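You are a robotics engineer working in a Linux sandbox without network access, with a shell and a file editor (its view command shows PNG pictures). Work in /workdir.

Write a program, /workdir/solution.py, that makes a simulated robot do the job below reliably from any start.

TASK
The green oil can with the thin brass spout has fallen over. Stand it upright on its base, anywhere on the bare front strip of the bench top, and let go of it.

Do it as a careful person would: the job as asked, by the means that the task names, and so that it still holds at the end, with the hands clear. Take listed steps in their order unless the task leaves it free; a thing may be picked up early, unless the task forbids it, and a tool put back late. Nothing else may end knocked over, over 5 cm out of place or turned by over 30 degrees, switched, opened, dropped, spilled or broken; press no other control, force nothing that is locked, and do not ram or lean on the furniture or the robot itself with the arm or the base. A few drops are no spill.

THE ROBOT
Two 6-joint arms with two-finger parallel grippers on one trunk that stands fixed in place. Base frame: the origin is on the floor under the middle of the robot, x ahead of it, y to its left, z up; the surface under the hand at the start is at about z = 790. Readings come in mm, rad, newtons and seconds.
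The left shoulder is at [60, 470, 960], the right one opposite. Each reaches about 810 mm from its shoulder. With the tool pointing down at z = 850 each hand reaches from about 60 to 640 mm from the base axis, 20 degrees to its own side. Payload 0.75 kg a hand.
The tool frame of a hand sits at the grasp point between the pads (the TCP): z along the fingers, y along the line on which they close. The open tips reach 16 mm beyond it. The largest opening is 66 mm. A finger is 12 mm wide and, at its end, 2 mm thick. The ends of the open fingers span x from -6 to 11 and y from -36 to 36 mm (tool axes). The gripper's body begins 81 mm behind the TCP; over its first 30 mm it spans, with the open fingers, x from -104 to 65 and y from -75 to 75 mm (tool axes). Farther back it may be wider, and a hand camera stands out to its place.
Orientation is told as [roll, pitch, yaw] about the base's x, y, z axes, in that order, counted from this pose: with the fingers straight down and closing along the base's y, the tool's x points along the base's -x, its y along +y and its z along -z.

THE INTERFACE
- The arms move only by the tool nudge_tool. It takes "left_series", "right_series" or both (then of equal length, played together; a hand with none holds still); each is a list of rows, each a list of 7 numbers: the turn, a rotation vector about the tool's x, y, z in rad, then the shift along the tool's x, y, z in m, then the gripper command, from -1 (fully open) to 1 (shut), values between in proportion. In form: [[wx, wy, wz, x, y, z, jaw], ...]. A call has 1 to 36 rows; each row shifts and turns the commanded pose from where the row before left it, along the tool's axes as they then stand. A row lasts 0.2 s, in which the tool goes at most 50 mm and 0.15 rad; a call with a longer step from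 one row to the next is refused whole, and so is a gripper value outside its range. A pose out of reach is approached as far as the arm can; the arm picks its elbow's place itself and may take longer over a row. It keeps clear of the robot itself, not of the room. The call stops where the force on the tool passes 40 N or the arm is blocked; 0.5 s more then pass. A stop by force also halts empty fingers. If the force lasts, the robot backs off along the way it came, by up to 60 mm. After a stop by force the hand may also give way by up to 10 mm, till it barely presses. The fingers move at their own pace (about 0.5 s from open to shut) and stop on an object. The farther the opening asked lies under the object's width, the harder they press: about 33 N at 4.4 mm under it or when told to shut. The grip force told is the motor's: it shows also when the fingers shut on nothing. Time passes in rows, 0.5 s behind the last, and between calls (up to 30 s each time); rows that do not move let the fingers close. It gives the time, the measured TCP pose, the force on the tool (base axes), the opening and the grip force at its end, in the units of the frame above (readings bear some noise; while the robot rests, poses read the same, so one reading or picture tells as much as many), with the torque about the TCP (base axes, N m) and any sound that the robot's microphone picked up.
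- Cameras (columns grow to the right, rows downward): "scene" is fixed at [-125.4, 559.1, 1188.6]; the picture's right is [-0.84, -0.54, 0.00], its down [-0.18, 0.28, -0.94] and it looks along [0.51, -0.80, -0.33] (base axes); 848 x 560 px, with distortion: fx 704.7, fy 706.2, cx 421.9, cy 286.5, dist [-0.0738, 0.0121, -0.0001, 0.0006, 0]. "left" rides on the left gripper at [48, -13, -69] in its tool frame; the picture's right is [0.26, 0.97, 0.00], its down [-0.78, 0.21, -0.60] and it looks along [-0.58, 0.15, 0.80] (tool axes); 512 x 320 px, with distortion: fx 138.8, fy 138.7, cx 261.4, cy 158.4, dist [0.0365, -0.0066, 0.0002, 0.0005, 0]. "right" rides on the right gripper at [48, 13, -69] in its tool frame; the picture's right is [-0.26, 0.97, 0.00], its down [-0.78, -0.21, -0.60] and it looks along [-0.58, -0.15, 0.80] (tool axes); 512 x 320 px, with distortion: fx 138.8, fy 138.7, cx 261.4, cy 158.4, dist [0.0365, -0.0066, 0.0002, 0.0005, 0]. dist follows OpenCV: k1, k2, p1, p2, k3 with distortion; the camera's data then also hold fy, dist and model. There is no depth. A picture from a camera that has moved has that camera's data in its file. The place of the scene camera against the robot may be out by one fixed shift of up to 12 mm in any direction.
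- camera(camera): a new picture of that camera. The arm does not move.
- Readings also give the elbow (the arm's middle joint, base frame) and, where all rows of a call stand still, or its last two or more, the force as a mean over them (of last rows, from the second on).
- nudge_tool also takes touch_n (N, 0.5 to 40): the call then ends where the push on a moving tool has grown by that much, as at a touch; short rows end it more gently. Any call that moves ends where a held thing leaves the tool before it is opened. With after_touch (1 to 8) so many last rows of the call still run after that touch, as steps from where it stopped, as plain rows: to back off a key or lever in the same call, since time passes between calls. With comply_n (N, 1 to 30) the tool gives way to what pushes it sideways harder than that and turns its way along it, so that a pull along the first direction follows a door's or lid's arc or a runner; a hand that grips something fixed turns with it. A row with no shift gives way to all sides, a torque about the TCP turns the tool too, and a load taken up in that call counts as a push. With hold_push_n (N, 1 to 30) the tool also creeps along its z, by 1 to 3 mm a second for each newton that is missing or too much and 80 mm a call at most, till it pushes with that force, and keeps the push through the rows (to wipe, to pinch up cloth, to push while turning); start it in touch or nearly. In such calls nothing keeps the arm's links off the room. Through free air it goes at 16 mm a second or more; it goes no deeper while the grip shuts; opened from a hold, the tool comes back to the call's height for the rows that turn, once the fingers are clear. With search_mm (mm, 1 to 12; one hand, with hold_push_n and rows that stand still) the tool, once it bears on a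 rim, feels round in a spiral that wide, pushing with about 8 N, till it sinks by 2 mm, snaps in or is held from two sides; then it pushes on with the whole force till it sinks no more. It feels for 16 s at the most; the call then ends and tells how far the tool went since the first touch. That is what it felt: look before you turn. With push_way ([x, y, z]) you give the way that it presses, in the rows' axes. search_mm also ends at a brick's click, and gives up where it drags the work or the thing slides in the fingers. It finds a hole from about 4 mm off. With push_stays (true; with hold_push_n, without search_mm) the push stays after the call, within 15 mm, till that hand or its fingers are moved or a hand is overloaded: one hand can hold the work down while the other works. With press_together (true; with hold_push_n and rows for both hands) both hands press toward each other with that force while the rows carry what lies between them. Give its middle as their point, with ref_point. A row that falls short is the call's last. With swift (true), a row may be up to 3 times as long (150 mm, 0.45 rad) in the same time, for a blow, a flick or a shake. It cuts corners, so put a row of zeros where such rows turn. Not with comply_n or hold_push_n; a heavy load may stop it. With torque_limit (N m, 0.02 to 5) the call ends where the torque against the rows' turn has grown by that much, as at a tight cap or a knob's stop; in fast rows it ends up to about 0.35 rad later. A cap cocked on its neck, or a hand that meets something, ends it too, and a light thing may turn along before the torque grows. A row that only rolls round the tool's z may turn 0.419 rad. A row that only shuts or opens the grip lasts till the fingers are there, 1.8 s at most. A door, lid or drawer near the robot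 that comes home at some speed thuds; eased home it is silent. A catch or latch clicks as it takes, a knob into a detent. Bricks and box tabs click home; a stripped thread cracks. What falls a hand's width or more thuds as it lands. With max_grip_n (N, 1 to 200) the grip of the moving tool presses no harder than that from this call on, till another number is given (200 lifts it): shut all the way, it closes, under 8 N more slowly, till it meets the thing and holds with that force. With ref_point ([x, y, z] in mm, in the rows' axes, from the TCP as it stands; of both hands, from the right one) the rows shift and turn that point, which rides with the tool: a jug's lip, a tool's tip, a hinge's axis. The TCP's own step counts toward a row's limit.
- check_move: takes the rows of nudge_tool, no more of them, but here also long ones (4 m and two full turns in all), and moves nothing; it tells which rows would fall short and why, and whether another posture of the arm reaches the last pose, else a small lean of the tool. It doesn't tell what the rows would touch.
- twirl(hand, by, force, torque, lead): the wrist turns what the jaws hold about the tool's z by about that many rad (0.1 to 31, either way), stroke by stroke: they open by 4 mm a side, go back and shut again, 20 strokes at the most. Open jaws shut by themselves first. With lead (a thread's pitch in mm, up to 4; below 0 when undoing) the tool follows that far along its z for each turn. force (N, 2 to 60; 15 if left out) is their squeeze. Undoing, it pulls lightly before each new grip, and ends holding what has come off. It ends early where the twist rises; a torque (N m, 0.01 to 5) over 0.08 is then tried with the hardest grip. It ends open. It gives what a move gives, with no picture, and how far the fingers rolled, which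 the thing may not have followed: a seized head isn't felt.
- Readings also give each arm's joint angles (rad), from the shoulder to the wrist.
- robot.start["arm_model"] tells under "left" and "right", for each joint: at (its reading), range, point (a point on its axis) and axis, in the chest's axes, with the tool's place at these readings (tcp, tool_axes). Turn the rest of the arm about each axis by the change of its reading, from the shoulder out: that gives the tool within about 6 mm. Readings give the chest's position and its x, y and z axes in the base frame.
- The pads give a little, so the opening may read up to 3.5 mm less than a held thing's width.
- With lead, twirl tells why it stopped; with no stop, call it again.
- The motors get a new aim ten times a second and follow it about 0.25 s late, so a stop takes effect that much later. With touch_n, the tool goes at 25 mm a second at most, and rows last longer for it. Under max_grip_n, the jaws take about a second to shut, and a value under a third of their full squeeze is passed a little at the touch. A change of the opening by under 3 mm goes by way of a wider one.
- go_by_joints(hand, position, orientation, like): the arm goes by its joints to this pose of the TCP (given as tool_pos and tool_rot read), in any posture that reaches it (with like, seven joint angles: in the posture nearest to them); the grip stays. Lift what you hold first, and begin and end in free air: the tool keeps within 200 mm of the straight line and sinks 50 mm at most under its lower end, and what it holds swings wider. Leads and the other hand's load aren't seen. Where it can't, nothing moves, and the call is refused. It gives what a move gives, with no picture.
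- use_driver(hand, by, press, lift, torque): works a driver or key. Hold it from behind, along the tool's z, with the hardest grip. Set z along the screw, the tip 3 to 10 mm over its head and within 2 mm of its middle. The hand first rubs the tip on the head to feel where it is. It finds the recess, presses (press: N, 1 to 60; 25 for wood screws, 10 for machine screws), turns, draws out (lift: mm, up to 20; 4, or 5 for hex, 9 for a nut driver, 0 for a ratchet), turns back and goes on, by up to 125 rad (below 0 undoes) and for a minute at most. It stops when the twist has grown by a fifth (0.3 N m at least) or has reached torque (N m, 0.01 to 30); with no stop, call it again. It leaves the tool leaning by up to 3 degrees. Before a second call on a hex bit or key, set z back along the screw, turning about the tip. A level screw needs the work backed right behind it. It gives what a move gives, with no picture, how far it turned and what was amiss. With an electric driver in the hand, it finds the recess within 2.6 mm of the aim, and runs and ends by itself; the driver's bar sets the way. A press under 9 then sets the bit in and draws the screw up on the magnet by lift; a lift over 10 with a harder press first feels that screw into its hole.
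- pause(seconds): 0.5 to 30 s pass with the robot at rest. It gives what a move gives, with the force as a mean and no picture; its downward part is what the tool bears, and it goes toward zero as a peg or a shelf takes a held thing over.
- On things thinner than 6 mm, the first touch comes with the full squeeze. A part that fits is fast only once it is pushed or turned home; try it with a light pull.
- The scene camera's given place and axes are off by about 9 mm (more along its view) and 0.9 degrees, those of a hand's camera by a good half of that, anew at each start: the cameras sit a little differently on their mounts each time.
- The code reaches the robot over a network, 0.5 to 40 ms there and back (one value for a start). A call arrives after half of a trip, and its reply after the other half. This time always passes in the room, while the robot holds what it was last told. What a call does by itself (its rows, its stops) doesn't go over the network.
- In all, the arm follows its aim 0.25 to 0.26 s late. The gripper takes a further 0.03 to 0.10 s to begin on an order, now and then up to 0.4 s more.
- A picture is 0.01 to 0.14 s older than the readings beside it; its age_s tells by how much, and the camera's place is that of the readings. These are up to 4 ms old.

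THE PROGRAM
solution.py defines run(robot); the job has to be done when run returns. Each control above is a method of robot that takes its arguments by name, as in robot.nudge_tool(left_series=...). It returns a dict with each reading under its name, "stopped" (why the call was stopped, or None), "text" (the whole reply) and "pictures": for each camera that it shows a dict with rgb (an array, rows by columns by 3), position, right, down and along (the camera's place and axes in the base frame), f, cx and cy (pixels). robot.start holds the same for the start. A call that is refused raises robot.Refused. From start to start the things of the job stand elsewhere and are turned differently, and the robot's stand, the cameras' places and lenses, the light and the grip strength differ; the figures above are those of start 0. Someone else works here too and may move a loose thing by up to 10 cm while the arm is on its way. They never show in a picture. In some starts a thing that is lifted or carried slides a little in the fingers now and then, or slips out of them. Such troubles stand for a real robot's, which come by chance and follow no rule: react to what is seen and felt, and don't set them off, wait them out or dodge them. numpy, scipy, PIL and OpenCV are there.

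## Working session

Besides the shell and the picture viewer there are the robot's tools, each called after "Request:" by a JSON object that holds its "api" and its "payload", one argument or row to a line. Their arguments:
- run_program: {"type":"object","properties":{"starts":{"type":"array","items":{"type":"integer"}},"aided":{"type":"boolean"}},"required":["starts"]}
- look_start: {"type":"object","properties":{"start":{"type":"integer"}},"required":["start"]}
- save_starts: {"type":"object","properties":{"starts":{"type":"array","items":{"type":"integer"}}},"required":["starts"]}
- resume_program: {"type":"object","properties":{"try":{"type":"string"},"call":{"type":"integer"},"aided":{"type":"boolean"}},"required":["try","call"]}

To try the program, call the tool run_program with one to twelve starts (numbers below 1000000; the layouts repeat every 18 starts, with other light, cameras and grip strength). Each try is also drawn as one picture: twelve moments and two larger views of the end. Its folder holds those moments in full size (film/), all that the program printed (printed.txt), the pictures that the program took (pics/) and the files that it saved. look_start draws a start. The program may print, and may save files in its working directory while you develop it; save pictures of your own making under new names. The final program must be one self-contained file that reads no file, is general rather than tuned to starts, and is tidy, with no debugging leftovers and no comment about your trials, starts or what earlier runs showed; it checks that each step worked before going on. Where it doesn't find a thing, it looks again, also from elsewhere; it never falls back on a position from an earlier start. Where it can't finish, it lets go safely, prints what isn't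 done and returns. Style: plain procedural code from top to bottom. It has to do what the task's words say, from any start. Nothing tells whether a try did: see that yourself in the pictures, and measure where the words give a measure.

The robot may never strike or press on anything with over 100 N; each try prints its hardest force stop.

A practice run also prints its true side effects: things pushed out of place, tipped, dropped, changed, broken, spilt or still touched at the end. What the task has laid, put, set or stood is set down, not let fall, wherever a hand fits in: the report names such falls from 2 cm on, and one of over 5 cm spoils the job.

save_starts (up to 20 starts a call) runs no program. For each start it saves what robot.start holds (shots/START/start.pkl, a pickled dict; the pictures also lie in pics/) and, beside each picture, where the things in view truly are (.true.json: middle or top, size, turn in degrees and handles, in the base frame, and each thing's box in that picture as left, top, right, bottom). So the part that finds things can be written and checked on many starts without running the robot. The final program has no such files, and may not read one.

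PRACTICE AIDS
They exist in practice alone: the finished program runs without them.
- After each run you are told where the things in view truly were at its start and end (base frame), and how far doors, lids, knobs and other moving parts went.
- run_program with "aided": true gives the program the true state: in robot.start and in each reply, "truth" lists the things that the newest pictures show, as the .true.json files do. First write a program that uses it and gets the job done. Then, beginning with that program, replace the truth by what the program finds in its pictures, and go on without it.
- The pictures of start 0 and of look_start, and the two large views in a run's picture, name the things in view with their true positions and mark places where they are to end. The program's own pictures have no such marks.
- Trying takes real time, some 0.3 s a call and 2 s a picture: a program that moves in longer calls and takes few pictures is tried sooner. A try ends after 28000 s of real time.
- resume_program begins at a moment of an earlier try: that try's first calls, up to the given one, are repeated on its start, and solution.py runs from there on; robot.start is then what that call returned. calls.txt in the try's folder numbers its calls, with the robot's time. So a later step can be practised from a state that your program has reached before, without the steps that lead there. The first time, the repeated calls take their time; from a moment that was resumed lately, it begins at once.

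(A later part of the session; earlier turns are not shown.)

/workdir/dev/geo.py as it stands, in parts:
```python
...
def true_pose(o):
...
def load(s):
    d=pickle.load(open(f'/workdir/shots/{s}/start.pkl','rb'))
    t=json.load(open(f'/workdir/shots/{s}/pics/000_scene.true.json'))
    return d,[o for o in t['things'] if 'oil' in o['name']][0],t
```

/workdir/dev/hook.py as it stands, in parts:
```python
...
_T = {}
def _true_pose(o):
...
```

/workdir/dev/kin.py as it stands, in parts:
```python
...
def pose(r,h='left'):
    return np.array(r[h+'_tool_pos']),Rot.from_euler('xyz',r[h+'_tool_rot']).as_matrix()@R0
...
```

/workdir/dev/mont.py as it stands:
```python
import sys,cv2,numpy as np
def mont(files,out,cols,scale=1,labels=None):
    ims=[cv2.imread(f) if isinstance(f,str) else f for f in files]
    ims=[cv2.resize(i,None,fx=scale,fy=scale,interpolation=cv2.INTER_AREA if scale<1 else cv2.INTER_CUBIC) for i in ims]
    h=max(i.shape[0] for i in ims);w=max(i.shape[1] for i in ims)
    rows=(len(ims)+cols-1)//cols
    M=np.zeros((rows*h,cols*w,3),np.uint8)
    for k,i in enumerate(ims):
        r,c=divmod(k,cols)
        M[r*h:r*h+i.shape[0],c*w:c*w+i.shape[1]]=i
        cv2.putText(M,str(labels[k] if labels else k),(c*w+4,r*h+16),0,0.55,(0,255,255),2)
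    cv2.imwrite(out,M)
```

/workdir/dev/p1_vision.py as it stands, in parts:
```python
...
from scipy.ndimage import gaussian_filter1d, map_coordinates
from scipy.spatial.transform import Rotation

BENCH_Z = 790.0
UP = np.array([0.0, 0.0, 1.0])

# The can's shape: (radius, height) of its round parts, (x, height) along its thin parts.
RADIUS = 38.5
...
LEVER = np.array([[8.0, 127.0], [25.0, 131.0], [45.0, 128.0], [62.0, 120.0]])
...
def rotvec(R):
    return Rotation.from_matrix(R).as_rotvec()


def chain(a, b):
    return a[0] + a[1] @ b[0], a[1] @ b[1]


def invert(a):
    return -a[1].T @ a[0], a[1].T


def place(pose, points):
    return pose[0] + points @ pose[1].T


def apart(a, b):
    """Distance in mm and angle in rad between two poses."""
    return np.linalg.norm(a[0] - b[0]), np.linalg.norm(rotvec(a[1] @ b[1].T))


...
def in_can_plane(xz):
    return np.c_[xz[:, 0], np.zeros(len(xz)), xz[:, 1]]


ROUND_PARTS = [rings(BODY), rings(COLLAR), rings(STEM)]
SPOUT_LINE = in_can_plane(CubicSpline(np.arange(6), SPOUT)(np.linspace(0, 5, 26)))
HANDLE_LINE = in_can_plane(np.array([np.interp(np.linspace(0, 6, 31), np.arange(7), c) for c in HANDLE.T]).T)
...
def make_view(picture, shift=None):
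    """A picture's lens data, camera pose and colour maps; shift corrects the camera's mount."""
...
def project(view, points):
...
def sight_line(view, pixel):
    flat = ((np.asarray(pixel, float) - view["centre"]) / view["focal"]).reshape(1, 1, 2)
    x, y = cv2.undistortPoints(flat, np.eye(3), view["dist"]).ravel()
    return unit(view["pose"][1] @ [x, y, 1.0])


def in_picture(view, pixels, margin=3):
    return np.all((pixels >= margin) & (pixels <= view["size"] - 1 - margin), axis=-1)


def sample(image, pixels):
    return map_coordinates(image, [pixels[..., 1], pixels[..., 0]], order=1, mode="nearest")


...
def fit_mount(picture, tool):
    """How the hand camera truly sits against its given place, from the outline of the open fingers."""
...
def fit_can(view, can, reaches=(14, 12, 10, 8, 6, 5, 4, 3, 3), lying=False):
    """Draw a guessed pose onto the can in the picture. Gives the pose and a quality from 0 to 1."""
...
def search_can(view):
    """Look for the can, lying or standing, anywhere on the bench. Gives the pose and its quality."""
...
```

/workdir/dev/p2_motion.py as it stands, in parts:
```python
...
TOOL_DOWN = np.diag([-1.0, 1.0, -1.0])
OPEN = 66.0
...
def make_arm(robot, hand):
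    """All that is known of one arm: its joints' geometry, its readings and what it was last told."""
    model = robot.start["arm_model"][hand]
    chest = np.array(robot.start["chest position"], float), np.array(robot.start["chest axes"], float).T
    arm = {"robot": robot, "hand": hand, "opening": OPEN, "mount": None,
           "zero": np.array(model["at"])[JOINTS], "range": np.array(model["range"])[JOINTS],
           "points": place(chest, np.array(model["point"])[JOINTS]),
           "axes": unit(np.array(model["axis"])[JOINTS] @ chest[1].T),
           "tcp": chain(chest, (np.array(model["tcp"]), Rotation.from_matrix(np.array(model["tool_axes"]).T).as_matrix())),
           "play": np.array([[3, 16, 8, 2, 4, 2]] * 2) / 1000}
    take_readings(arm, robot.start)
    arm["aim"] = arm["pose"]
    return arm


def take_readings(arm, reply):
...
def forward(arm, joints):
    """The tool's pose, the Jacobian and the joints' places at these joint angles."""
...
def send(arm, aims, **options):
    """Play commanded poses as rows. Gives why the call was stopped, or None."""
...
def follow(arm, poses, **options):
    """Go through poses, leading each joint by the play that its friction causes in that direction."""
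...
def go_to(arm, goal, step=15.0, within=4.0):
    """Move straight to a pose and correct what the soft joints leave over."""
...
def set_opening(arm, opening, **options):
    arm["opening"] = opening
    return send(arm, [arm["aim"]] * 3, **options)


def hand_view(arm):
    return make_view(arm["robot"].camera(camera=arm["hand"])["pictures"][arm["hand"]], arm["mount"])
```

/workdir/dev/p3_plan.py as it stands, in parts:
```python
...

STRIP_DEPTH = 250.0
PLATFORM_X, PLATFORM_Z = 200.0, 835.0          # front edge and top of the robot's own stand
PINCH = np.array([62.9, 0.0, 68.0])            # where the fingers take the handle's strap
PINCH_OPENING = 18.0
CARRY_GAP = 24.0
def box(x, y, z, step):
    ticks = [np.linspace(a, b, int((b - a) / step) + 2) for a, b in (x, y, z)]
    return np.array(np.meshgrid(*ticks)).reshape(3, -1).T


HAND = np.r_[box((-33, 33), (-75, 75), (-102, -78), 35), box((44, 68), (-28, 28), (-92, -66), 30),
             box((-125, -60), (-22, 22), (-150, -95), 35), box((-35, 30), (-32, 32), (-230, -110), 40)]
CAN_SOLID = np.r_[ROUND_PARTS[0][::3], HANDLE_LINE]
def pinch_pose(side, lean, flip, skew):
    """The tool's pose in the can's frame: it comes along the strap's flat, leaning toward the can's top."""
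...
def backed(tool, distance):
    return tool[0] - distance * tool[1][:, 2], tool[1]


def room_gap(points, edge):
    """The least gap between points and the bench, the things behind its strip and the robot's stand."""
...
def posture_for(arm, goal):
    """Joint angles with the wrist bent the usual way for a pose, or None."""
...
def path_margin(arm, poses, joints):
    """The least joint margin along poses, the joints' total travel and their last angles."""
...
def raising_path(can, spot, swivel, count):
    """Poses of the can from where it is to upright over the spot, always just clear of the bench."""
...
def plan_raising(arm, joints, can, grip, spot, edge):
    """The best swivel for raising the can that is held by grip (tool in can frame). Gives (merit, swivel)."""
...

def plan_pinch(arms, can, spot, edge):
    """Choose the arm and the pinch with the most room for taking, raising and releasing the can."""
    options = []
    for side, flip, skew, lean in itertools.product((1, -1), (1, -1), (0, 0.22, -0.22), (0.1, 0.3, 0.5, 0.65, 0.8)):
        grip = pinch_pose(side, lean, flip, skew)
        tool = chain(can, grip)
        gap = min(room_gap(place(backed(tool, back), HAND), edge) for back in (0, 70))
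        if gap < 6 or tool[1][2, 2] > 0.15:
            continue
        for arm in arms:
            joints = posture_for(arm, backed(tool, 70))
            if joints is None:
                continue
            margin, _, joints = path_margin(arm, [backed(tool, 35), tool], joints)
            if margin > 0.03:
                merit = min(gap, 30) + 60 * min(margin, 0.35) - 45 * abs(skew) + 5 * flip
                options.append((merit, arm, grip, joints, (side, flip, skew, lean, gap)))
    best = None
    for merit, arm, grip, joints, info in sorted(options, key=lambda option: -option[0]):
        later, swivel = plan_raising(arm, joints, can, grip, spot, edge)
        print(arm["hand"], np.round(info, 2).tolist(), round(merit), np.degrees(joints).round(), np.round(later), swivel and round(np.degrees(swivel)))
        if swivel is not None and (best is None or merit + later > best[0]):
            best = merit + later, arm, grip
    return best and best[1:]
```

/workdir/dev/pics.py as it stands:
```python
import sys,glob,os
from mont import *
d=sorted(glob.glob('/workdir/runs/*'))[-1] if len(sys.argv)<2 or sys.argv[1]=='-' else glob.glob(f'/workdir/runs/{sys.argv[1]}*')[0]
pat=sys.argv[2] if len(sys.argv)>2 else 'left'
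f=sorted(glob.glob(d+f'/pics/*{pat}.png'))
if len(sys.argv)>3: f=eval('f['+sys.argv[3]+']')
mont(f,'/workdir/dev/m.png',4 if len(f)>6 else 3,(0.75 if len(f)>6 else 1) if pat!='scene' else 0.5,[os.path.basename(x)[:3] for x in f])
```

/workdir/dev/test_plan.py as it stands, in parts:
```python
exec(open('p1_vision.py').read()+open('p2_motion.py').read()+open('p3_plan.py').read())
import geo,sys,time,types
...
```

```bash
cd /workdir/dev; python - <<'E'
s=open('p3_plan.py').read()
s=s[:s.index('def plan_pinch')]
s=s.replace("PINCH = np.array([62.9, 0.0, 68.0]) ","PINCH = np.array([62.9, 0.0, 72.0]) ").replace("PINCH_OPENING = 18.0","PINCH_OPENING = 20.0")
s+='''def plan_pinch(arms, can, spot, edge):
    """The arm and pinch (tool in can frame) with the most room for taking, raising and releasing the can."""
    options = []
    for side, skew in itertools.product((1, -1), (0, 0.2, -0.2)):
        for flip, lean in ((1, 0.66), (1, 0.73), (1, 0.8), (-1, 0.3), (-1, 0.5), (-1, 0.7)):
            grip = pinch_pose(side, lean, flip, skew)
            tool = chain(can, grip)
            gap = min(room_gap(place(backed(tool, back), HAND), edge) for back in (0, 70))
            if gap < 6 or tool[1][2, 2] > 0.15:
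                continue
            for arm in arms:
                joints = posture_for(arm, backed(tool, 90))
                if joints is None:
                    continue
                margin, _, joints = path_margin(arm, [backed(tool, 45), tool], joints)
                if margin > 0.03:
                    merit = min(gap, 30) + 60 * min(margin, 0.35) - 50 * abs(skew) + 8 * flip + 5 * (arm is arms[0])
                    options.append((merit, arm, grip, joints, (side, flip, skew, lean, gap)))
    best = -np.inf, None, None
    for merit, arm, grip, joints, info in sorted(options, key=lambda option: -option[0]):
        if merit + 55 < best[0]:
            break
        later = plan_raising(arm, joints, can, grip, spot, edge)[0]
        if merit + later > best[0]:
            best = merit + later, arm, grip
            print("plan", arm["hand"], np.round(info, 2).tolist(), round(merit), round(later), np.degrees(joints).round())  #DBG
    return best[1:]
'''
open('p3_plan.py','w').write(s)

s=open('p1_vision.py').read()
s+='''

def map_bench(view, can):
    """The bench's front edge (a point and the inward normal) and the best free spot on the strip, or None."""
    middle = place(can, np.array([0, 0, 35.0]))[:2]
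    cell = 4.0
    offsets = np.arange(-260, 261, cell)
    grid = middle + np.stack(np.meshgrid(offsets, offsets, indexing="ij"), -1)
    pixels = project(view, np.dstack([grid, np.full(grid.shape[:2], BENCH_Z)]))
    seen, light = in_picture(view, pixels), sample(view["light"], pixels)
    tint = sample(np.ptp(view["image"], axis=2), pixels) / (light + 0.1)
    away = np.linalg.norm(grid - middle, axis=2)
    if np.sum(seen & (away < 110)) < 800:
        return None
    light = light / np.percentile(light[seen & (away < 110)], 75)

    best = 0.3, None
    along = np.arange(-240, 241, 8.0)[:, None]
    for angle, back in itertools.product(np.radians(np.arange(-12, 13, 1.5)), np.arange(0, 250, cell)):
        inward = np.array([np.cos(angle), np.sin(angle)])
        row = (along * [-inward[1], inward[0]] - back * inward - offsets[0]) / cell
        inner, outer = (tuple(np.clip(np.round(row + k * inward), 0, len(offsets) - 1).astype(int).T) for k in (1.5, -1.5))
        rise = np.clip(3 * (light[inner] - light[outer]), -1, 1) * (seen[inner] & seen[outer] & (light[inner] > 0.7))
        if rise.mean() > best[0]:
            best = rise.mean(), (middle - back * inward, inward)
    edge = best[1]
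    if edge is None:
        return None

    silhouette = np.zeros(view["light"].shape, np.uint8)
    width = int(26 * view["focal"][0] / np.linalg.norm(view["pose"][0] - can[0])) + 1
    hull = cv2.convexHull(project(view, place(can, np.concatenate(ROUND_PARTS))).astype(np.int32))
    cv2.fillPoly(silhouette, [hull], 1)
    lines = [project(view, place(can, part)).astype(np.int32) for part in (SPOUT_LINE, HANDLE_LINE, in_can_plane(LEVER))]
    cv2.polylines(silhouette, lines + [np.r_[hull[:, 0], hull[0]]], False, 1, width)
    bare = seen & (cv2.medianBlur(light.astype(np.float32), 5) > 0.66) & (tint < 0.25)
    free = bare | (sample(silhouette.astype(np.float32), pixels) > 0.5)
    room = cell * cv2.distanceTransform(free.astype(np.uint8), cv2.DIST_L2, 5)
    depth = (grid - edge[0]) @ edge[1]
    room = np.minimum(room, np.minimum(depth, STRIP_DEPTH - depth))
    merit = np.minimum(room, 85) - 0.15 * away
    index = np.unravel_index(np.argmax(merit), merit.shape)
    return (edge, grid[index]) if room[index] > RADIUS + 6 else None
'''
s=s.replace("BENCH_Z = 790.0\n","BENCH_Z = 790.0\nSTRIP_DEPTH = 250.0\n")
open('p1_vision.py','w').write(s)
s=open('p3_plan.py').read().replace("STRIP_DEPTH = 250.0\n","");open('p3_plan.py','w').write(s)
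E
cat > test_map.py <<'E'
from p1_vision import *
import geo,kin,os,time
np.set_printoptions(suppress=True,linewidth=220,precision=0)
for s in sorted(map(int,os.listdir('../shots'))):
    d,o,t=geo.load(s);T=geo.true_pose(o);st=[x for x in t['things'] if 'strip' in x['name']][0]
    sh,g=fit_mount(d['pictures']['left'],kin.pose(d,'left'));v=make_view(d['pictures']['left'],sh)
    c,q=search_can(v)
    if q<0.8: continue
    t0=time.time();m=map_bench(v,c);mid=place(c,np.array([0,0,35.]))[:2]
    print(s,round(q,2),m and (round((mid-m[0][0])@m[0][1]),round(place(T,np.array([0,0,35.]))[0]-st['top'][0]+125),np.degrees(m[0][1][1]).round(),m[1]-mid),round(time.time()-t0,1))
E
python test_map.py
```

```text
0 0.96 (124, 119, np.float64(-1.0), array([0., 0.])) 0.2
1 0.99 (120, 119, np.float64(7.0), array([0., 0.])) 0.2
2 0.89 None 0.2
3 0.99 (116, 119, np.float64(0.0), array([0., 0.])) 0.2
4 0.94 (128, 119, np.float64(-3.0), array([0., 0.])) 0.2
5 0.94 (120, 119, np.float64(-3.0), array([-8.,  8.])) 0.2
6 0.97 (116, 119, np.float64(0.0), array([-4.,  4.])) 0.2
7 0.93 (124, 111, np.float64(3.0), array([0., 0.])) 0.2
8 0.98 (116, 119, np.float64(4.0), array([0., 0.])) 0.2
9 0.98 (116, 119, np.float64(0.0), array([0., 0.])) 0.1
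10 0.86 None 0.1
11 0.97 None 0.1
12 0.99 (120, 119, np.float64(-1.0), array([0., 0.])) 0.1
13 0.96 (132, 117, np.float64(0.0), array([0., 0.])) 0.1
14 0.99 (120, 119, np.float64(0.0), array([0., 0.])) 0.1
16 0.99 (116, 119, np.float64(0.0), array([0., 0.])) 0.2
17 0.9 (124, 119, np.float64(0.0), array([ 0., 20.])) 0.1
18 0.89 (124, 119, np.float64(0.0), array([0., 0.])) 0.1
19 0.97 (124, 119, np.float64(7.0), array([0., 0.])) 0.1
21 1.0 (120, 119, np.float64(-1.0), array([0., 0.])) 0.1
22 0.98 (124, 119, np.float64(-3.0), array([0., 0.])) 0.1
23 0.97 (124, 119, np.float64(-3.0), array([-8.,  4.])) 0.2
24 0.93 (120, 119, np.float64(-1.0), array([0., 0.])) 0.2
25 0.99 (124, 111, np.float64(3.0), array([0., 0.])) 0.2
27 0.99 (120, 119, np.float64(-1.0), array([0., 0.])) 0.2
30 0.9 (124, 119, np.float64(-1.0), array([-4.,  0.])) 0.1
31 0.97 (116, 117, np.float64(0.0), array([-12.,   8.])) 0.1
32 0.99 (116, 119, np.float64(0.0), array([0., 0.])) 0.1
34 0.98 (116, 119, np.float64(0.0), array([0., 0.])) 0.1
35 0.99 (124, 119, np.float64(0.0), array([0., 0.])) 0.2
43 0.85 (116, 111, np.float64(4.0), array([0., 0.])) 0.2
61 0.95 (120, 111, np.float64(3.0), array([0., 0.])) 0.2
```

```bash
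cd /workdir/dev; python - <<'E'
s=open('p2_motion.py').read()
s=s.replace('"opening": OPEN, "mount": None,','"opening": OPEN, "mount": None, "mount quality": 0.0,')
s=s.replace('''    arm["aim"] = arm["pose"]
    return arm
''','''    arm["aim"] = arm["pose"]
    hand_view(arm, robot.start["pictures"][hand])
    return arm
''')
s=s[:s.index('def hand_view')]+'''def hand_view(arm, picture=None):
    """A view from the hand's camera; open fingers in it also serve to refine the camera's mount."""
    picture = picture or arm["robot"].camera(camera=arm["hand"])["pictures"][arm["hand"]]
    if arm["width"] > OPEN - 0.5 and arm["mount quality"] < 0.9:
        mount, quality = fit_mount(picture, arm["pose"])
        if quality > max(arm["mount quality"], 0.3):
            arm["mount"], arm["mount quality"] = mount, quality
    return make_view(picture, arm["mount"])
'''
open('p2_motion.py','w').write(s)
E
cat > p4_job.py <<'E'


# ---------------------------------------------------------------- the job

LOOKOUT_Z = 1070.0


def middle_of(can):
    return place(can, np.array([0.0, 0.0, 45.0]))


def tilt_of(can):
    return np.arccos(np.clip(can[1][2, 2], -1, 1))


def travel(arm, goal, can=None, edge=None):
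    """Swing the empty hand to a pose by its joints, arching over the can and the room. True if it got there."""
    joints = posture_for(arm, goal)
    if joints is None:
        return False
    edge = edge or (np.array([PLATFORM_X + 30, 0.0]), np.array([1.0, 0.0]))
    hand = np.r_[HAND, box((-6, 11), (-36, 36), (-30, 16), 40)]

    def gap(pose):
        points = place(pose, hand)
        to_can = np.inf if can is None else cdist(points, place(can, np.r_[CAN_SOLID, SPOUT_LINE])).min() - 15
        return min(room_gap(points, edge), to_can, 45)

    for _ in range(3):
        count = int(max(2, np.abs(joints - arm["joints"]).max() / 0.07, apart(arm["pose"], goal)[0] / 18))
        shares = np.linspace(0, 1, count + 1)[1:]
        poses = [forward(arm, arm["joints"] + share * (joints - arm["joints"]))[0] for share in shares]
        arches = [[(pose[0] + UP * height * np.sin(np.pi * share), pose[1]) for pose, share in zip(poses, shares)]
                  for height in (0, 40, 80, 130)]
        enough = min(gap(arm["pose"]), gap(goal)) - 3
        stopped = follow(arm, max(arches, key=lambda arch: min(enough, *map(gap, arch))))
        if not stopped:
            break
    distance, angle = apart(arm["pose"], goal)
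    return distance < 30 and angle < 0.2


def park(arm, away_from):
    """Take an idle hand to its own side if it is near the place of the work."""
    side = np.sign(arm["points"][0, 1])
    if side * (arm["pose"][0][1] - away_from[1]) < 380:
        travel(arm, (np.array([290.0, side * max(side * away_from[1] + 400, 280), LOOKOUT_Z]), TOOL_DOWN))


def places_to_look(robot, last_seen):
    """Where the can was last seen, where the scene camera sees it, and then all along the strip."""
    if last_seen is not None:
        yield middle_of(last_seen)[:2]
    can, quality = search_can(make_view(robot.camera(camera="scene")["pictures"]["scene"]))
    if quality > 0.5:
        yield middle_of(can)[:2]
    for x, y in itertools.product((380, 300), (120, 340, -100, -320, -540)):
        yield np.array([x, y], float)


def find_can(robot, arms, last_seen):
    """Look down on the can with the nearer hand. Gives that arm, the can's pose, the front edge and a free spot."""
    for target in places_to_look(robot, last_seen):
        arm, idle = arms if target[1] > -60 else arms[::-1]
        park(idle, target)
        for offset in ([-70, 0], [-100, 30], [-50, -30]):
            travel(arm, (np.r_[target + offset, LOOKOUT_Z], TOOL_DOWN), last_seen)
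            view = hand_view(arm)
            can, quality = search_can(view)
            note("survey", can, quality)  #DBG
            if quality < 0.5:
                break
            last_seen, target = can, middle_of(can)[:2]
            bench = map_bench(view, can)
            print("bench", bench)  #DBG
            if quality > 0.75 and bench:
                return arm, can, *bench
    return None


def track_can(arm, expected, lying):
    """The can's pose in a new picture from the hand, starting from where it is expected, and its quality."""
    view = hand_view(arm)
    can, quality = fit_can(view, expected, lying=lying)
    if quality < 0.7 and lying:
        can, quality = max((can, quality), search_can(view), key=lambda result: result[1])
    note("track", can, quality)  #DBG
    return can, quality


def take_handle(arm, can, grip, edge):
    """Approach the handle step by step, looking each time, and pinch it. Gives the can's pose or None."""
    first = can
    if not travel(arm, backed(chain(can, grip), 110), can, edge):
        return None
    for back in (70, 40, 20, 0, None):
        seen, quality = track_can(arm, can, True)
        if quality < 0.45 or np.linalg.norm(middle_of(seen) - middle_of(first)) > 55:
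            return None
        can = seen
        if back is None:
            break
        arm["opening"] = PINCH_OPENING
        if go_to(arm, backed(chain(can, grip), back), 12 if back > 30 else 5, 2.5):
            return None
    set_opening(arm, 0)
    return can if is_holding(arm) else None


def is_holding(arm):
    return 1.0 < arm["width"] < 9.0


def raise_can(arm, can, spot, edge):
    """Lift the held can and turn it upright over the spot. Gives the tool's pose in the can's frame, or None."""
    def regrip(grip):
        seen, quality = track_can(arm, chain(arm["pose"], invert(grip)), False)
        return chain(invert(seen), arm["pose"]) if quality > 0.5 else grip

    grip = regrip(chain(invert(can), arm["pose"]))
    can = chain(arm["pose"], invert(grip))
    swivel = plan_raising(arm, arm["joints"], can, grip, spot, edge)[1]
    print("swivel", swivel)  #DBG
    if swivel is None:
        return None
    path = raising_path(can, spot, swivel, 30)
    go_to(arm, chain(path[0], grip), 5)
    for stretch in (path[1:11], path[11:21], path[21:]):
        grip = regrip(grip)
        follow(arm, [chain(pose, grip) for pose in stretch])
        if not is_holding(arm):
            return None
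    grip = regrip(grip)
    go_to(arm, chain(path[-1], grip), 5)
    return regrip(grip)


def set_down(arm, grip):
    down = arm["pose"][1].T @ -UP
    send(arm, [arm["aim"]] * 10, hold_push_n=4, push_way=[float(v) for v in down])
    print(_T['r']['text'])  #DBG
    track_can(arm, chain(arm["pose"], invert(grip)), False)
    arm["robot"].camera(camera="scene")


def run(robot):
    arms = [make_arm(robot, hand) for hand in ("left", "right")]
    can, quality = max((search_can(hand_view(arm, robot.start["pictures"][arm["hand"]])) for arm in arms), key=lambda r: r[1])
    arm, can, edge, spot = find_can(robot, arms, can if quality > 0.5 else None)
    arm, grip = plan_pinch(sorted(arms, key=lambda other: other is not arm), can, spot, edge)
    for other in arms:
        if other is not arm:
            park(other, middle_of(can))
    near = take_handle(arm, can, grip, edge)
    if near is None:
        return
    shift = (middle_of(near) - middle_of(can))[:2]
    spot, edge = spot + shift, (edge[0] + shift, edge[1])
    grip = raise_can(arm, near, spot, edge)
    if grip is None:
        return
    set_down(arm, grip)
    can = chain(arm["pose"], invert(grip))
    arm["aim"] = arm["pose"] if False else arm["aim"]
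    set_opening(arm, PINCH_OPENING)
    track_can(arm, can, False)
    go_to(arm, backed(arm["pose"], 70), 6)
    track_can(arm, can, False)
E
sed -i 's/^from scipy.spatial.transform import Rotation/from scipy.spatial.distance import cdist\nfrom scipy.spatial.transform import Rotation/' p1_vision.py
cat >> hook.py <<'E'
def note(what,can,q):
    o=_T.get('can');s=''
    if can is not None:
        s=f"mid={middle_of(can)} tilt={np.degrees(tilt_of(can)):.0f}"
        if o:
            T=_true_pose(o);s+=f" err={place(can,PINCH)-place(T,PINCH)} {np.degrees(rotvec(can[1]@T[1].T))}"
    print(f"{what} q={q:.2f}",s)
E
cat > build.sh <<'E'
#!/bin/bash
cd /workdir/dev
if [ "$1" = final ]; then cat p1_vision.py p2_motion.py p3_plan.py p4_job.py | grep -v '#DBG' > ../solution.py
else cat p1_vision.py p2_motion.py p3_plan.py p4_job.py hook.py $1 > ../solution.py; fi
python -m py_compile ../solution.py
E
chmod +x build.sh; ./build.sh
```

```text
(no output)
```

Request:
{"api": "run_program", "payload": {
  "starts": [0],
  "aided": true
}}

```text
start 0: the program ran to its end; ended at 17 s after 13 calls; force stops 0; side effects: none; picture: runs/007_start0/film.png
truly, at the start (base frame, mm): oil can middle [292.0, 140.0, 832.0], turned -82.0 degrees; assembly bench front strip top [360.0, -130.0, 790.0], turned -90.0 degrees; marker pen middle [360.0, -90.0, 799.0], turned -90.0 degrees; cap feed button middle [540.0, -195.0, 840.0], slid to -0.0 (shut 0.0, open 4.0); spring feed button middle [540.0, -247.0, 840.0], slid to -0.0 (shut 0.0, open 4.0); test button middle [540.0, -299.0, 840.0], slid to -0.0 (shut 0.0, open 4.0); belt switch middle [603.0, -195.0, 849.0], turned to 0.0 degrees (shut -50.0, open 50.0); reset button middle [540.0, -351.0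, 840.0], slid to -0.0 (shut 0.0, open 4.0); air valve middle [603.0, -259.0, 849.0], turned to 90.0 degrees (shut 0.0, open 90.0); main switch middle [603.0, -323.0, 849.0], turned to 90.0 degrees (shut 0.0, open 90.0); emergency stop middle [598.0, -403.0, 862.0], slid to 0.0 (shut 0.0, open 8.0); wide-bore cylinder body middle [547.0, -502.0, 806.0], turned -90.0 degrees; tester guard lid middle [724.0, -320.0, 849.0], turned to -0.0 degrees (shut 0.0, open 100.0); fallen cylinder cap middle [667.0, 238.0, 795.0], turned -70.0 degrees; wide-bore cylinder body middle [603.0, -501.0, 806.0], turned 51.0 degrees; narrow-bore cylinder body middle [546.0, -564.0, 806.0], turned -43.0 degrees
truly, at the end (base frame, mm): oil can middle [292.0, 140.0, 832.0], turned -82.0 degrees; assembly bench front strip top [360.0, -130.0, 790.0], turned -90.0 degrees; marker pen middle [360.0, -90.0, 799.0], turned -90.0 degrees; cap feed button middle [540.0, -195.0, 840.0], slid to -0.0 (shut 0.0, open 4.0); test button middle [540.0, -299.0, 840.0], slid to -0.0 (shut 0.0, open 4.0); spring feed button middle [540.0, -247.0, 840.0], slid to -0.0 (shut 0.0, open 4.0); reset button middle [540.0, -351.0, 840.0], slid to -0.0 (shut 0.0, open 4.0); belt switch middle [603.0, -195.0, 849.0], turned to 0.0 degrees (shut -50.0, open 50.0); air valve middle [603.0, -259.0, 849.0], turned to 90.0 degrees (shut 0.0, open 90.0); main switch middle [603.0, -323.0, 849.0], turned to 90.0 degrees (shut 0.0, open 90.0); fallen cylinder cap middle [667.0, 238.0, 795.0], turned -70.0 degrees; emergency stop middle [598.0, -403.0, 862.0], slid to 0.0 (shut 0.0, open 8.0); wide-bore cylinder body middle [547.0, -502.0, 806.0], turned -90.0 degrees
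truly, parts that move: cap feed button slides from 0 (shut) to 4 (open) mm: -0 at the start, -0 to -0 on the way, -0 at the end; spring feed button slides from 0 (shut) to 4 (open) mm: -0 at the start, -0 to -0 on the way, -0 at the end; test button slides from 0 (shut) to 4 (open) mm: -0 at the start, -0 to -0 on the way, -0 at the end; belt switch turns from -50 (shut) to 50 (open) degrees: 0 at the start, 0 to 0 on the way, 0 at the end; reset button slides from 0 (shut) to 4 (open) mm: -0 at the start, -0 to -0 on the way, -0 at the end; air valve turns from 0 (shut) to 90 (open) degrees: 90 at the start, 90 to 90 on the way, 90 at the end; main switch turns from 0 (shut) to 90 (open) degrees: 90 at the start, 90 to 90 on the way, 90 at the end; emergency stop slides from 0 (shut) to 8 (open) mm: 0 at the start, 0 to 0 on the way, 0 at the end
   t=3.0 n=8 r p=[ 289.9 -282.1 1071.4] lag=[-2.5 -3.5  1. ] F=[9.4, 8.8, 3.4] w=66.0/0.1 q=[ 39. -12. 101.   0.  91.  39.]   ([292.0, 140.0, 832.0], -82.0, 91, 818.0)
   t=4.7 n=6 l p=[ 272.2  117.3 1067.7] lag=[-2.1  0.8 11.2] F=[2.6, -3.7, -6.0] w=66.0/0.0 q=[59. 11. 75. -0. 95. 59.]   ([292.0, 140.0, 832.0], -82.0, 91, 818.0)
survey q=0.96 mid=[340.1 116.9 820.5] tilt=87 err=[-5.  -0.4  0. ] [-5.7  3.3 -0.8]
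bench ((array([226. , 118.1]), array([1., 0.])), array([350. , 118.1]))
plan left [1.0, 1.0, 0.0, 0.66, 22.53] 57 46 [ 72.  37.  90. -42.  58. 102.]
   t=9.4 n=10 l p=[258.7  38.  910.6] lag=[-1.5  0.9 -7.2] F=[1.3, -1.1, 5.9] w=66.0/0.1 q=[ 79.  28.  86. -37.  72.  99.]   ([292.0, 140.0, 832.0], -82.0, 91, 818.0)
track q=0.87 mid=[344.8 124.3 824.2] tilt=89 err=[ 0.9  7.4 -3.6] [0.4 2.  0.3]
   t=11.2 n=5 l p=[286.2  42.9 874.3] lag=[ 0.7 -0.  -4.1] F=[-4.9, 16.5, 1.3] w=19.7/0.0 q=[ 77.  35.  83. -40.  73.  98.]   ([292.0, 140.0, 832.0], -82.0, 91, 818.0)
track q=0.77 mid=[346.  124.6 825.5] tilt=90 err=[ 1.8  8.2 -4.4] [ 2.   1.1 -0.1]
   t=12.7 n=4 l p=[303.9  49.1 850.9] lag=[-1.   2.8 -8.2] F=[-1.1, -2.1, 5.9] w=19.7/0.0 q=[ 75.  37.  84. -42.  70.  98.]   ([292.0, 140.0, 832.0], -82.0, 91, 818.0)
track q=0.64 mid=[346.1 124.5 826. ] tilt=90 err=[ 2.2  7.9 -3.5] [ 1.5  0.8 -0. ]
   t=15.0 n=6 l p=[314.5  54.  834.8] lag=[ 0.   3.  -8.2] F=[-1.0, -2.8, 5.4] w=19.7/0.0 q=[ 74.  39.  85. -43.  68.  99.]   ([292.0, 140.0, 832.0], -82.0, 91, 818.0)
track q=0.57 mid=[347.  124.5 826.8] tilt=91 err=[ 2.9  8.1 -3.6] [ 2.2  0.2 -0.3]
   t=17.0 n=6 l p=[327.6  58.8 818.4] lag=[-0.5  3.  -7.7] F=[-0.3, -1.7, 4.4] w=19.7/0.0 q=[ 72.  40.  86. -45.  65. 100.]   ([292.0, 140.0, 832.0], -82.0, 91, 818.0)
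track q=0.34 mid=[349.  127.4 829.9] tilt=93 err=[ 3.2 12.3 -3.7] [ 4.6 -1.3 -2.1]
```

```bash
cd /workdir/dev; ls ../runs/007_start0/pics; python pics.py - left
```

```text
000_left.json
000_left.png
000_right.json
000_right.png
000_scene.json
000_scene.png
003_left.json
003_left.png
006_left.json
006_left.png
008_left.json
008_left.png
010_left.json
010_left.png
013_left.json
013_left.png
015_left.json
015_left.png
```

View /workdir/dev/m.png

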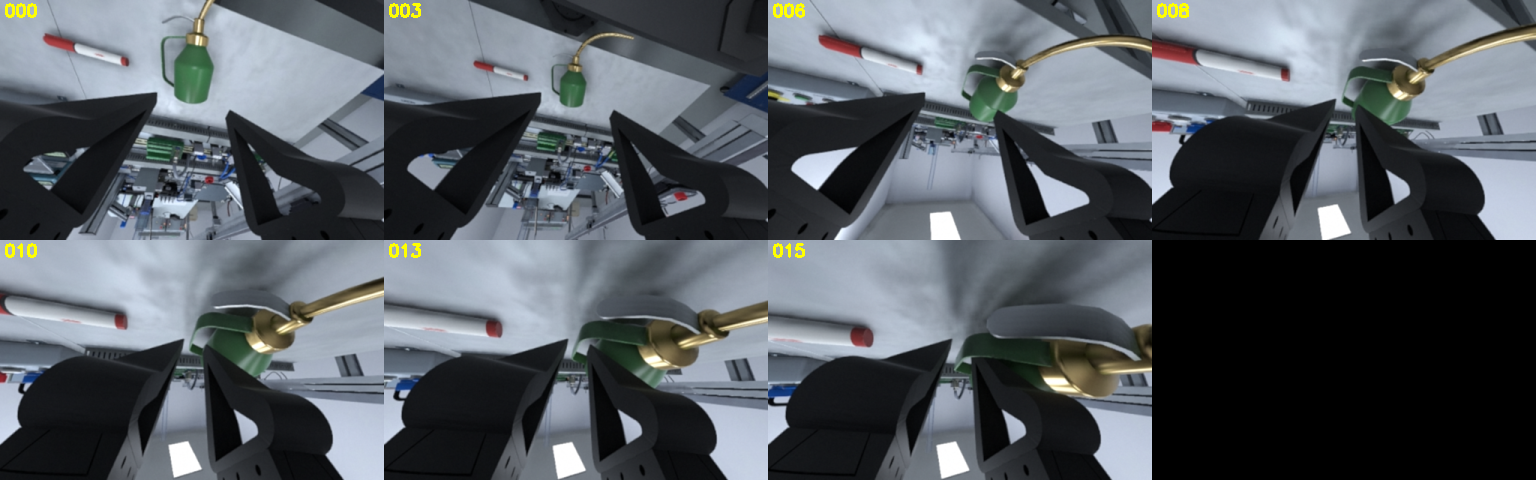

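```bash
cd /workdir/dev; python pics.py 005 left 1:13
```

```text
(no output)
```

View /workdir/dev/m.png

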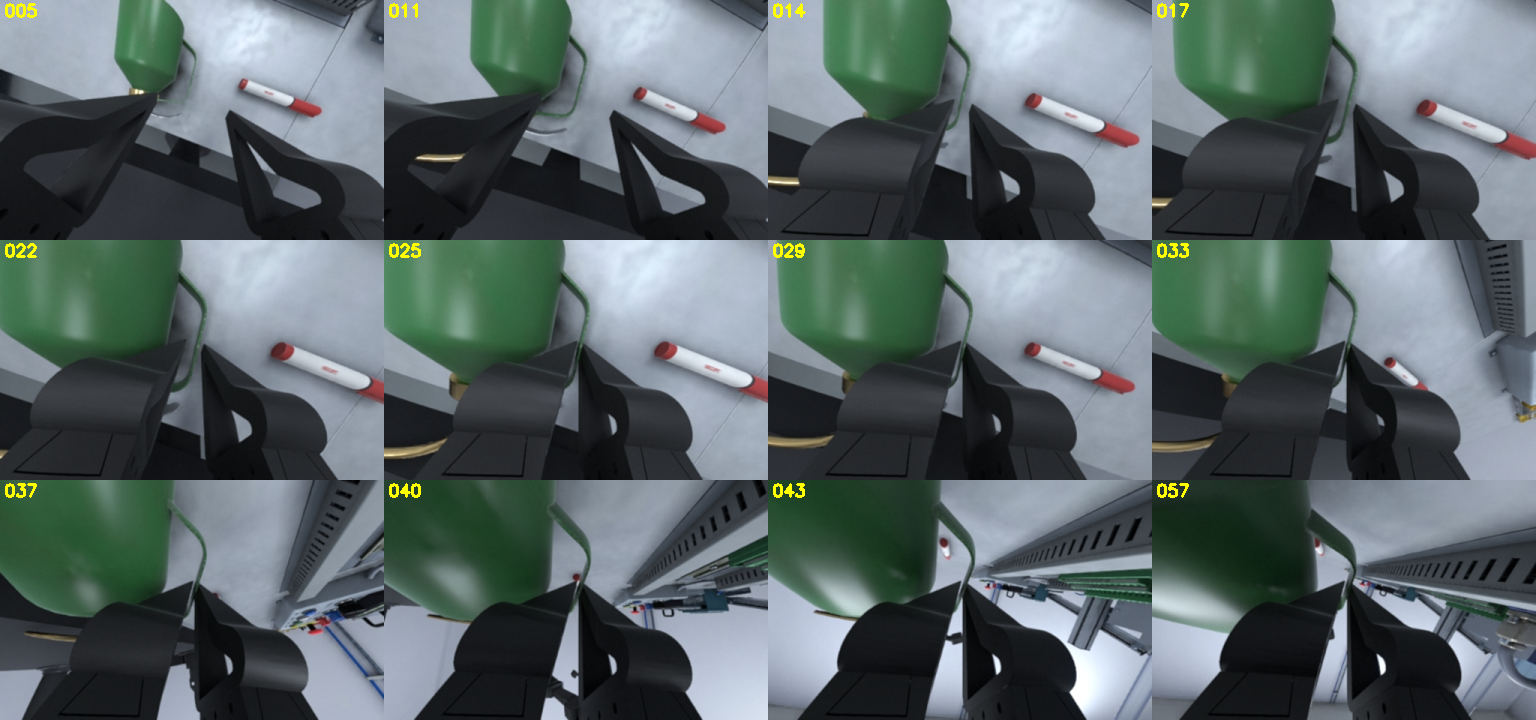

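```bash
cd /workdir/dev; cat ../runs/007_start0/pics/008_left.json; cat > ovl.py <<'E'
exec(open('p1_vision.py').read())
import json,geo,kin
from mont import mont
d,o,t=geo.load(0);T=kin.pose(d,'left');sh,g=fit_mount(d['pictures']['left'],T);v0=make_view(d['pictures']['left'],sh)
cam=chain(invert(T),v0['pose']);v=dict(v0,pose=cam)
FINGER=[[(6.5,0,17),(-3,0,17),(6.5,3,17),(-3,3,17),(14,16,-15),(14,3,-15),(-17,3,-21),(-17,17,-21),(17,2,-40),(-25,2,-45),(17,24,-35)],
 [(15,14,-15),(15,22,-18),(16,32,-24),(17,39,-33),(18,42,-45),(20,40,-60),(20,2,-60),(-20,40,-45),(-20,30,-25),(-25,2,-45)]]
ims=[]
for f,w in(('007_start0/pics/006',66),('007_start0/pics/008',19.7),('005_start0/pics/029',3.4),('005_start0/pics/014',15.7)):
    im=cv2.imread(f'../runs/{f}_left.png');im=np.clip(im*1.7,0,255).astype(np.uint8);im=cv2.resize(im,None,fx=1.5,fy=1.5)
    for part in FINGER:
        for s in(1,-1):
            P=(np.array(part,float)+[0,w/2,0])*[1,s,1]
            cv2.polylines(im,[cv2.convexHull((project(v,P)*1.5).astype(np.int32))],True,(0,0,255),1)
    ims.append(im)
mont(ims,'m.png',2)
E
python ovl.py
```

```text
{"position": [209.6, 14.6, 898.1], "right": [-0.345, 0.9384, 0.0172], "down": [0.2529, 0.0754, 0.9645], "along": [0.9039, 0.3372, -0.2633], "f": 138.8, "cx": 261.4, "cy": 158.4, "fy": 138.7, "dist": [0.0365, -0.0066, 0.0002, 0.0005, 0], "model": "radial", "age_s": 0.029}
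```

View /workdir/dev/m.png

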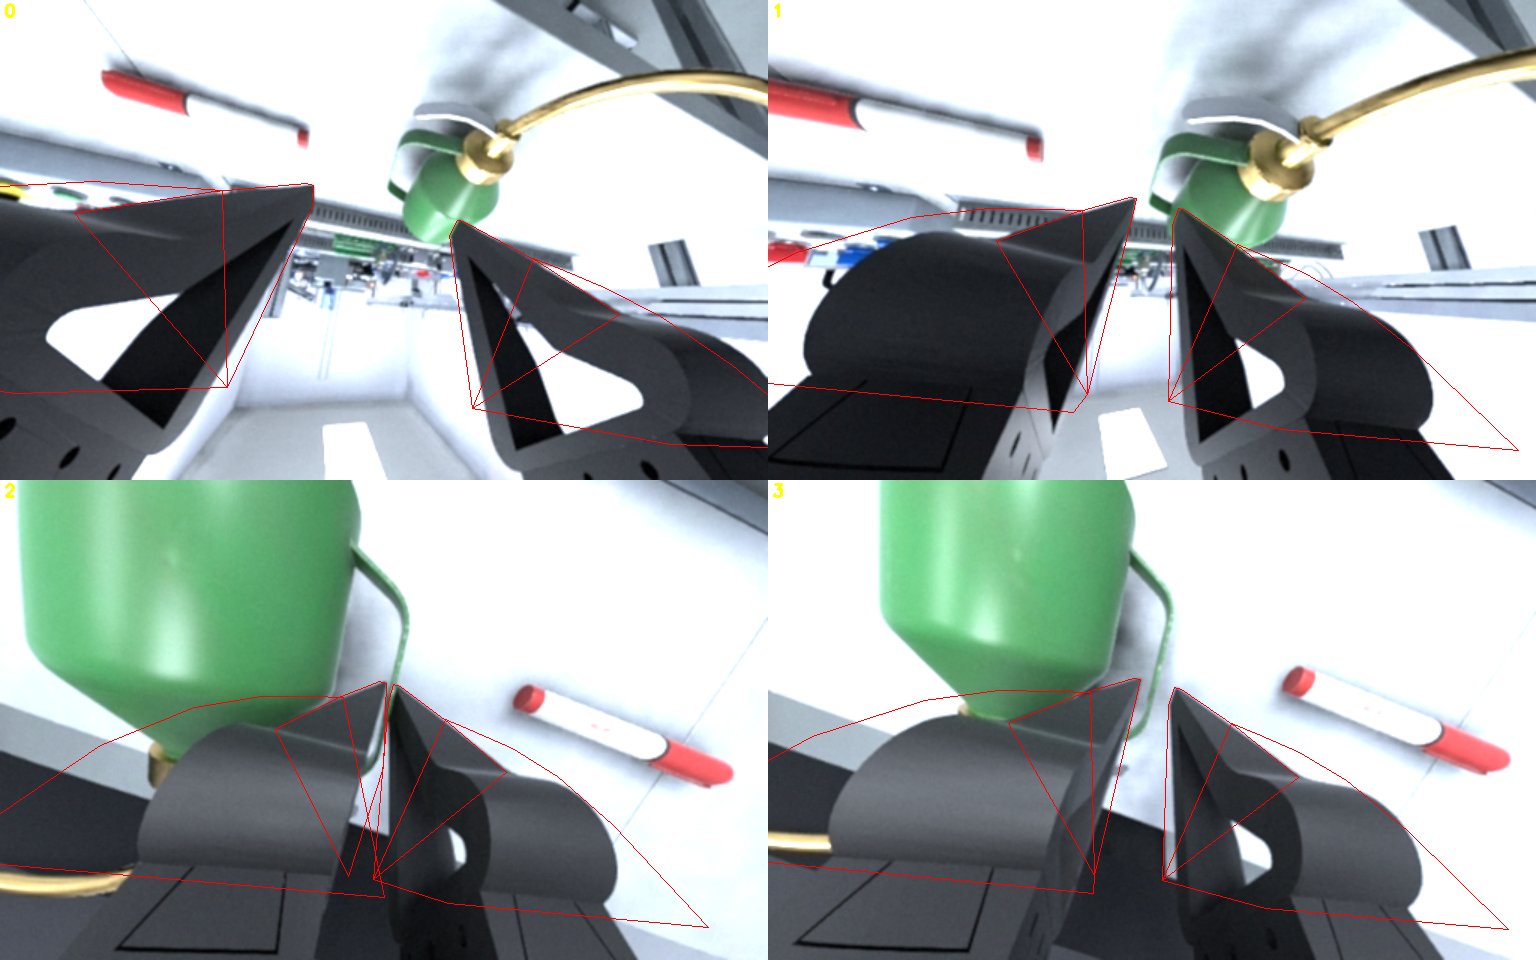

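```bash
cd /workdir/dev; cat >> ovl.py <<'E'
for uv in [(275,248),(235,245),(190,262),(155,305),(140,350),(138,380),(60,478),(505,293),(560,302),(600,345),(618,400),(700,470)]:
    r=sight_line(v,np.array(uv)/1.5);p=cam[0]+r*(14-cam[0][0])/r[0];print(uv,(np.abs(p)-[0,1.7,0]).round(1))
E
python ovl.py
```

```text
(275, 248) [14.  25.7 31.5]
(235, 245) [14.  32.8 32.7]
(190, 262) [14.  36.6 38.8]
(155, 305) [14.  35.1 47.4]
(140, 350) [14.  31.9 53.4]
(138, 380) [14.  29.5 56.5]
(60, 478) [14.  29.2 64. ]
(505, 293) [14.  26.9 32.2]
(560, 302) [14.  43.3 31.6]
(600, 345) [14.  45.1 42.5]
(618, 400) [14.  38.6 53. ]
(700, 470) [14.  45.1 61.2]
```

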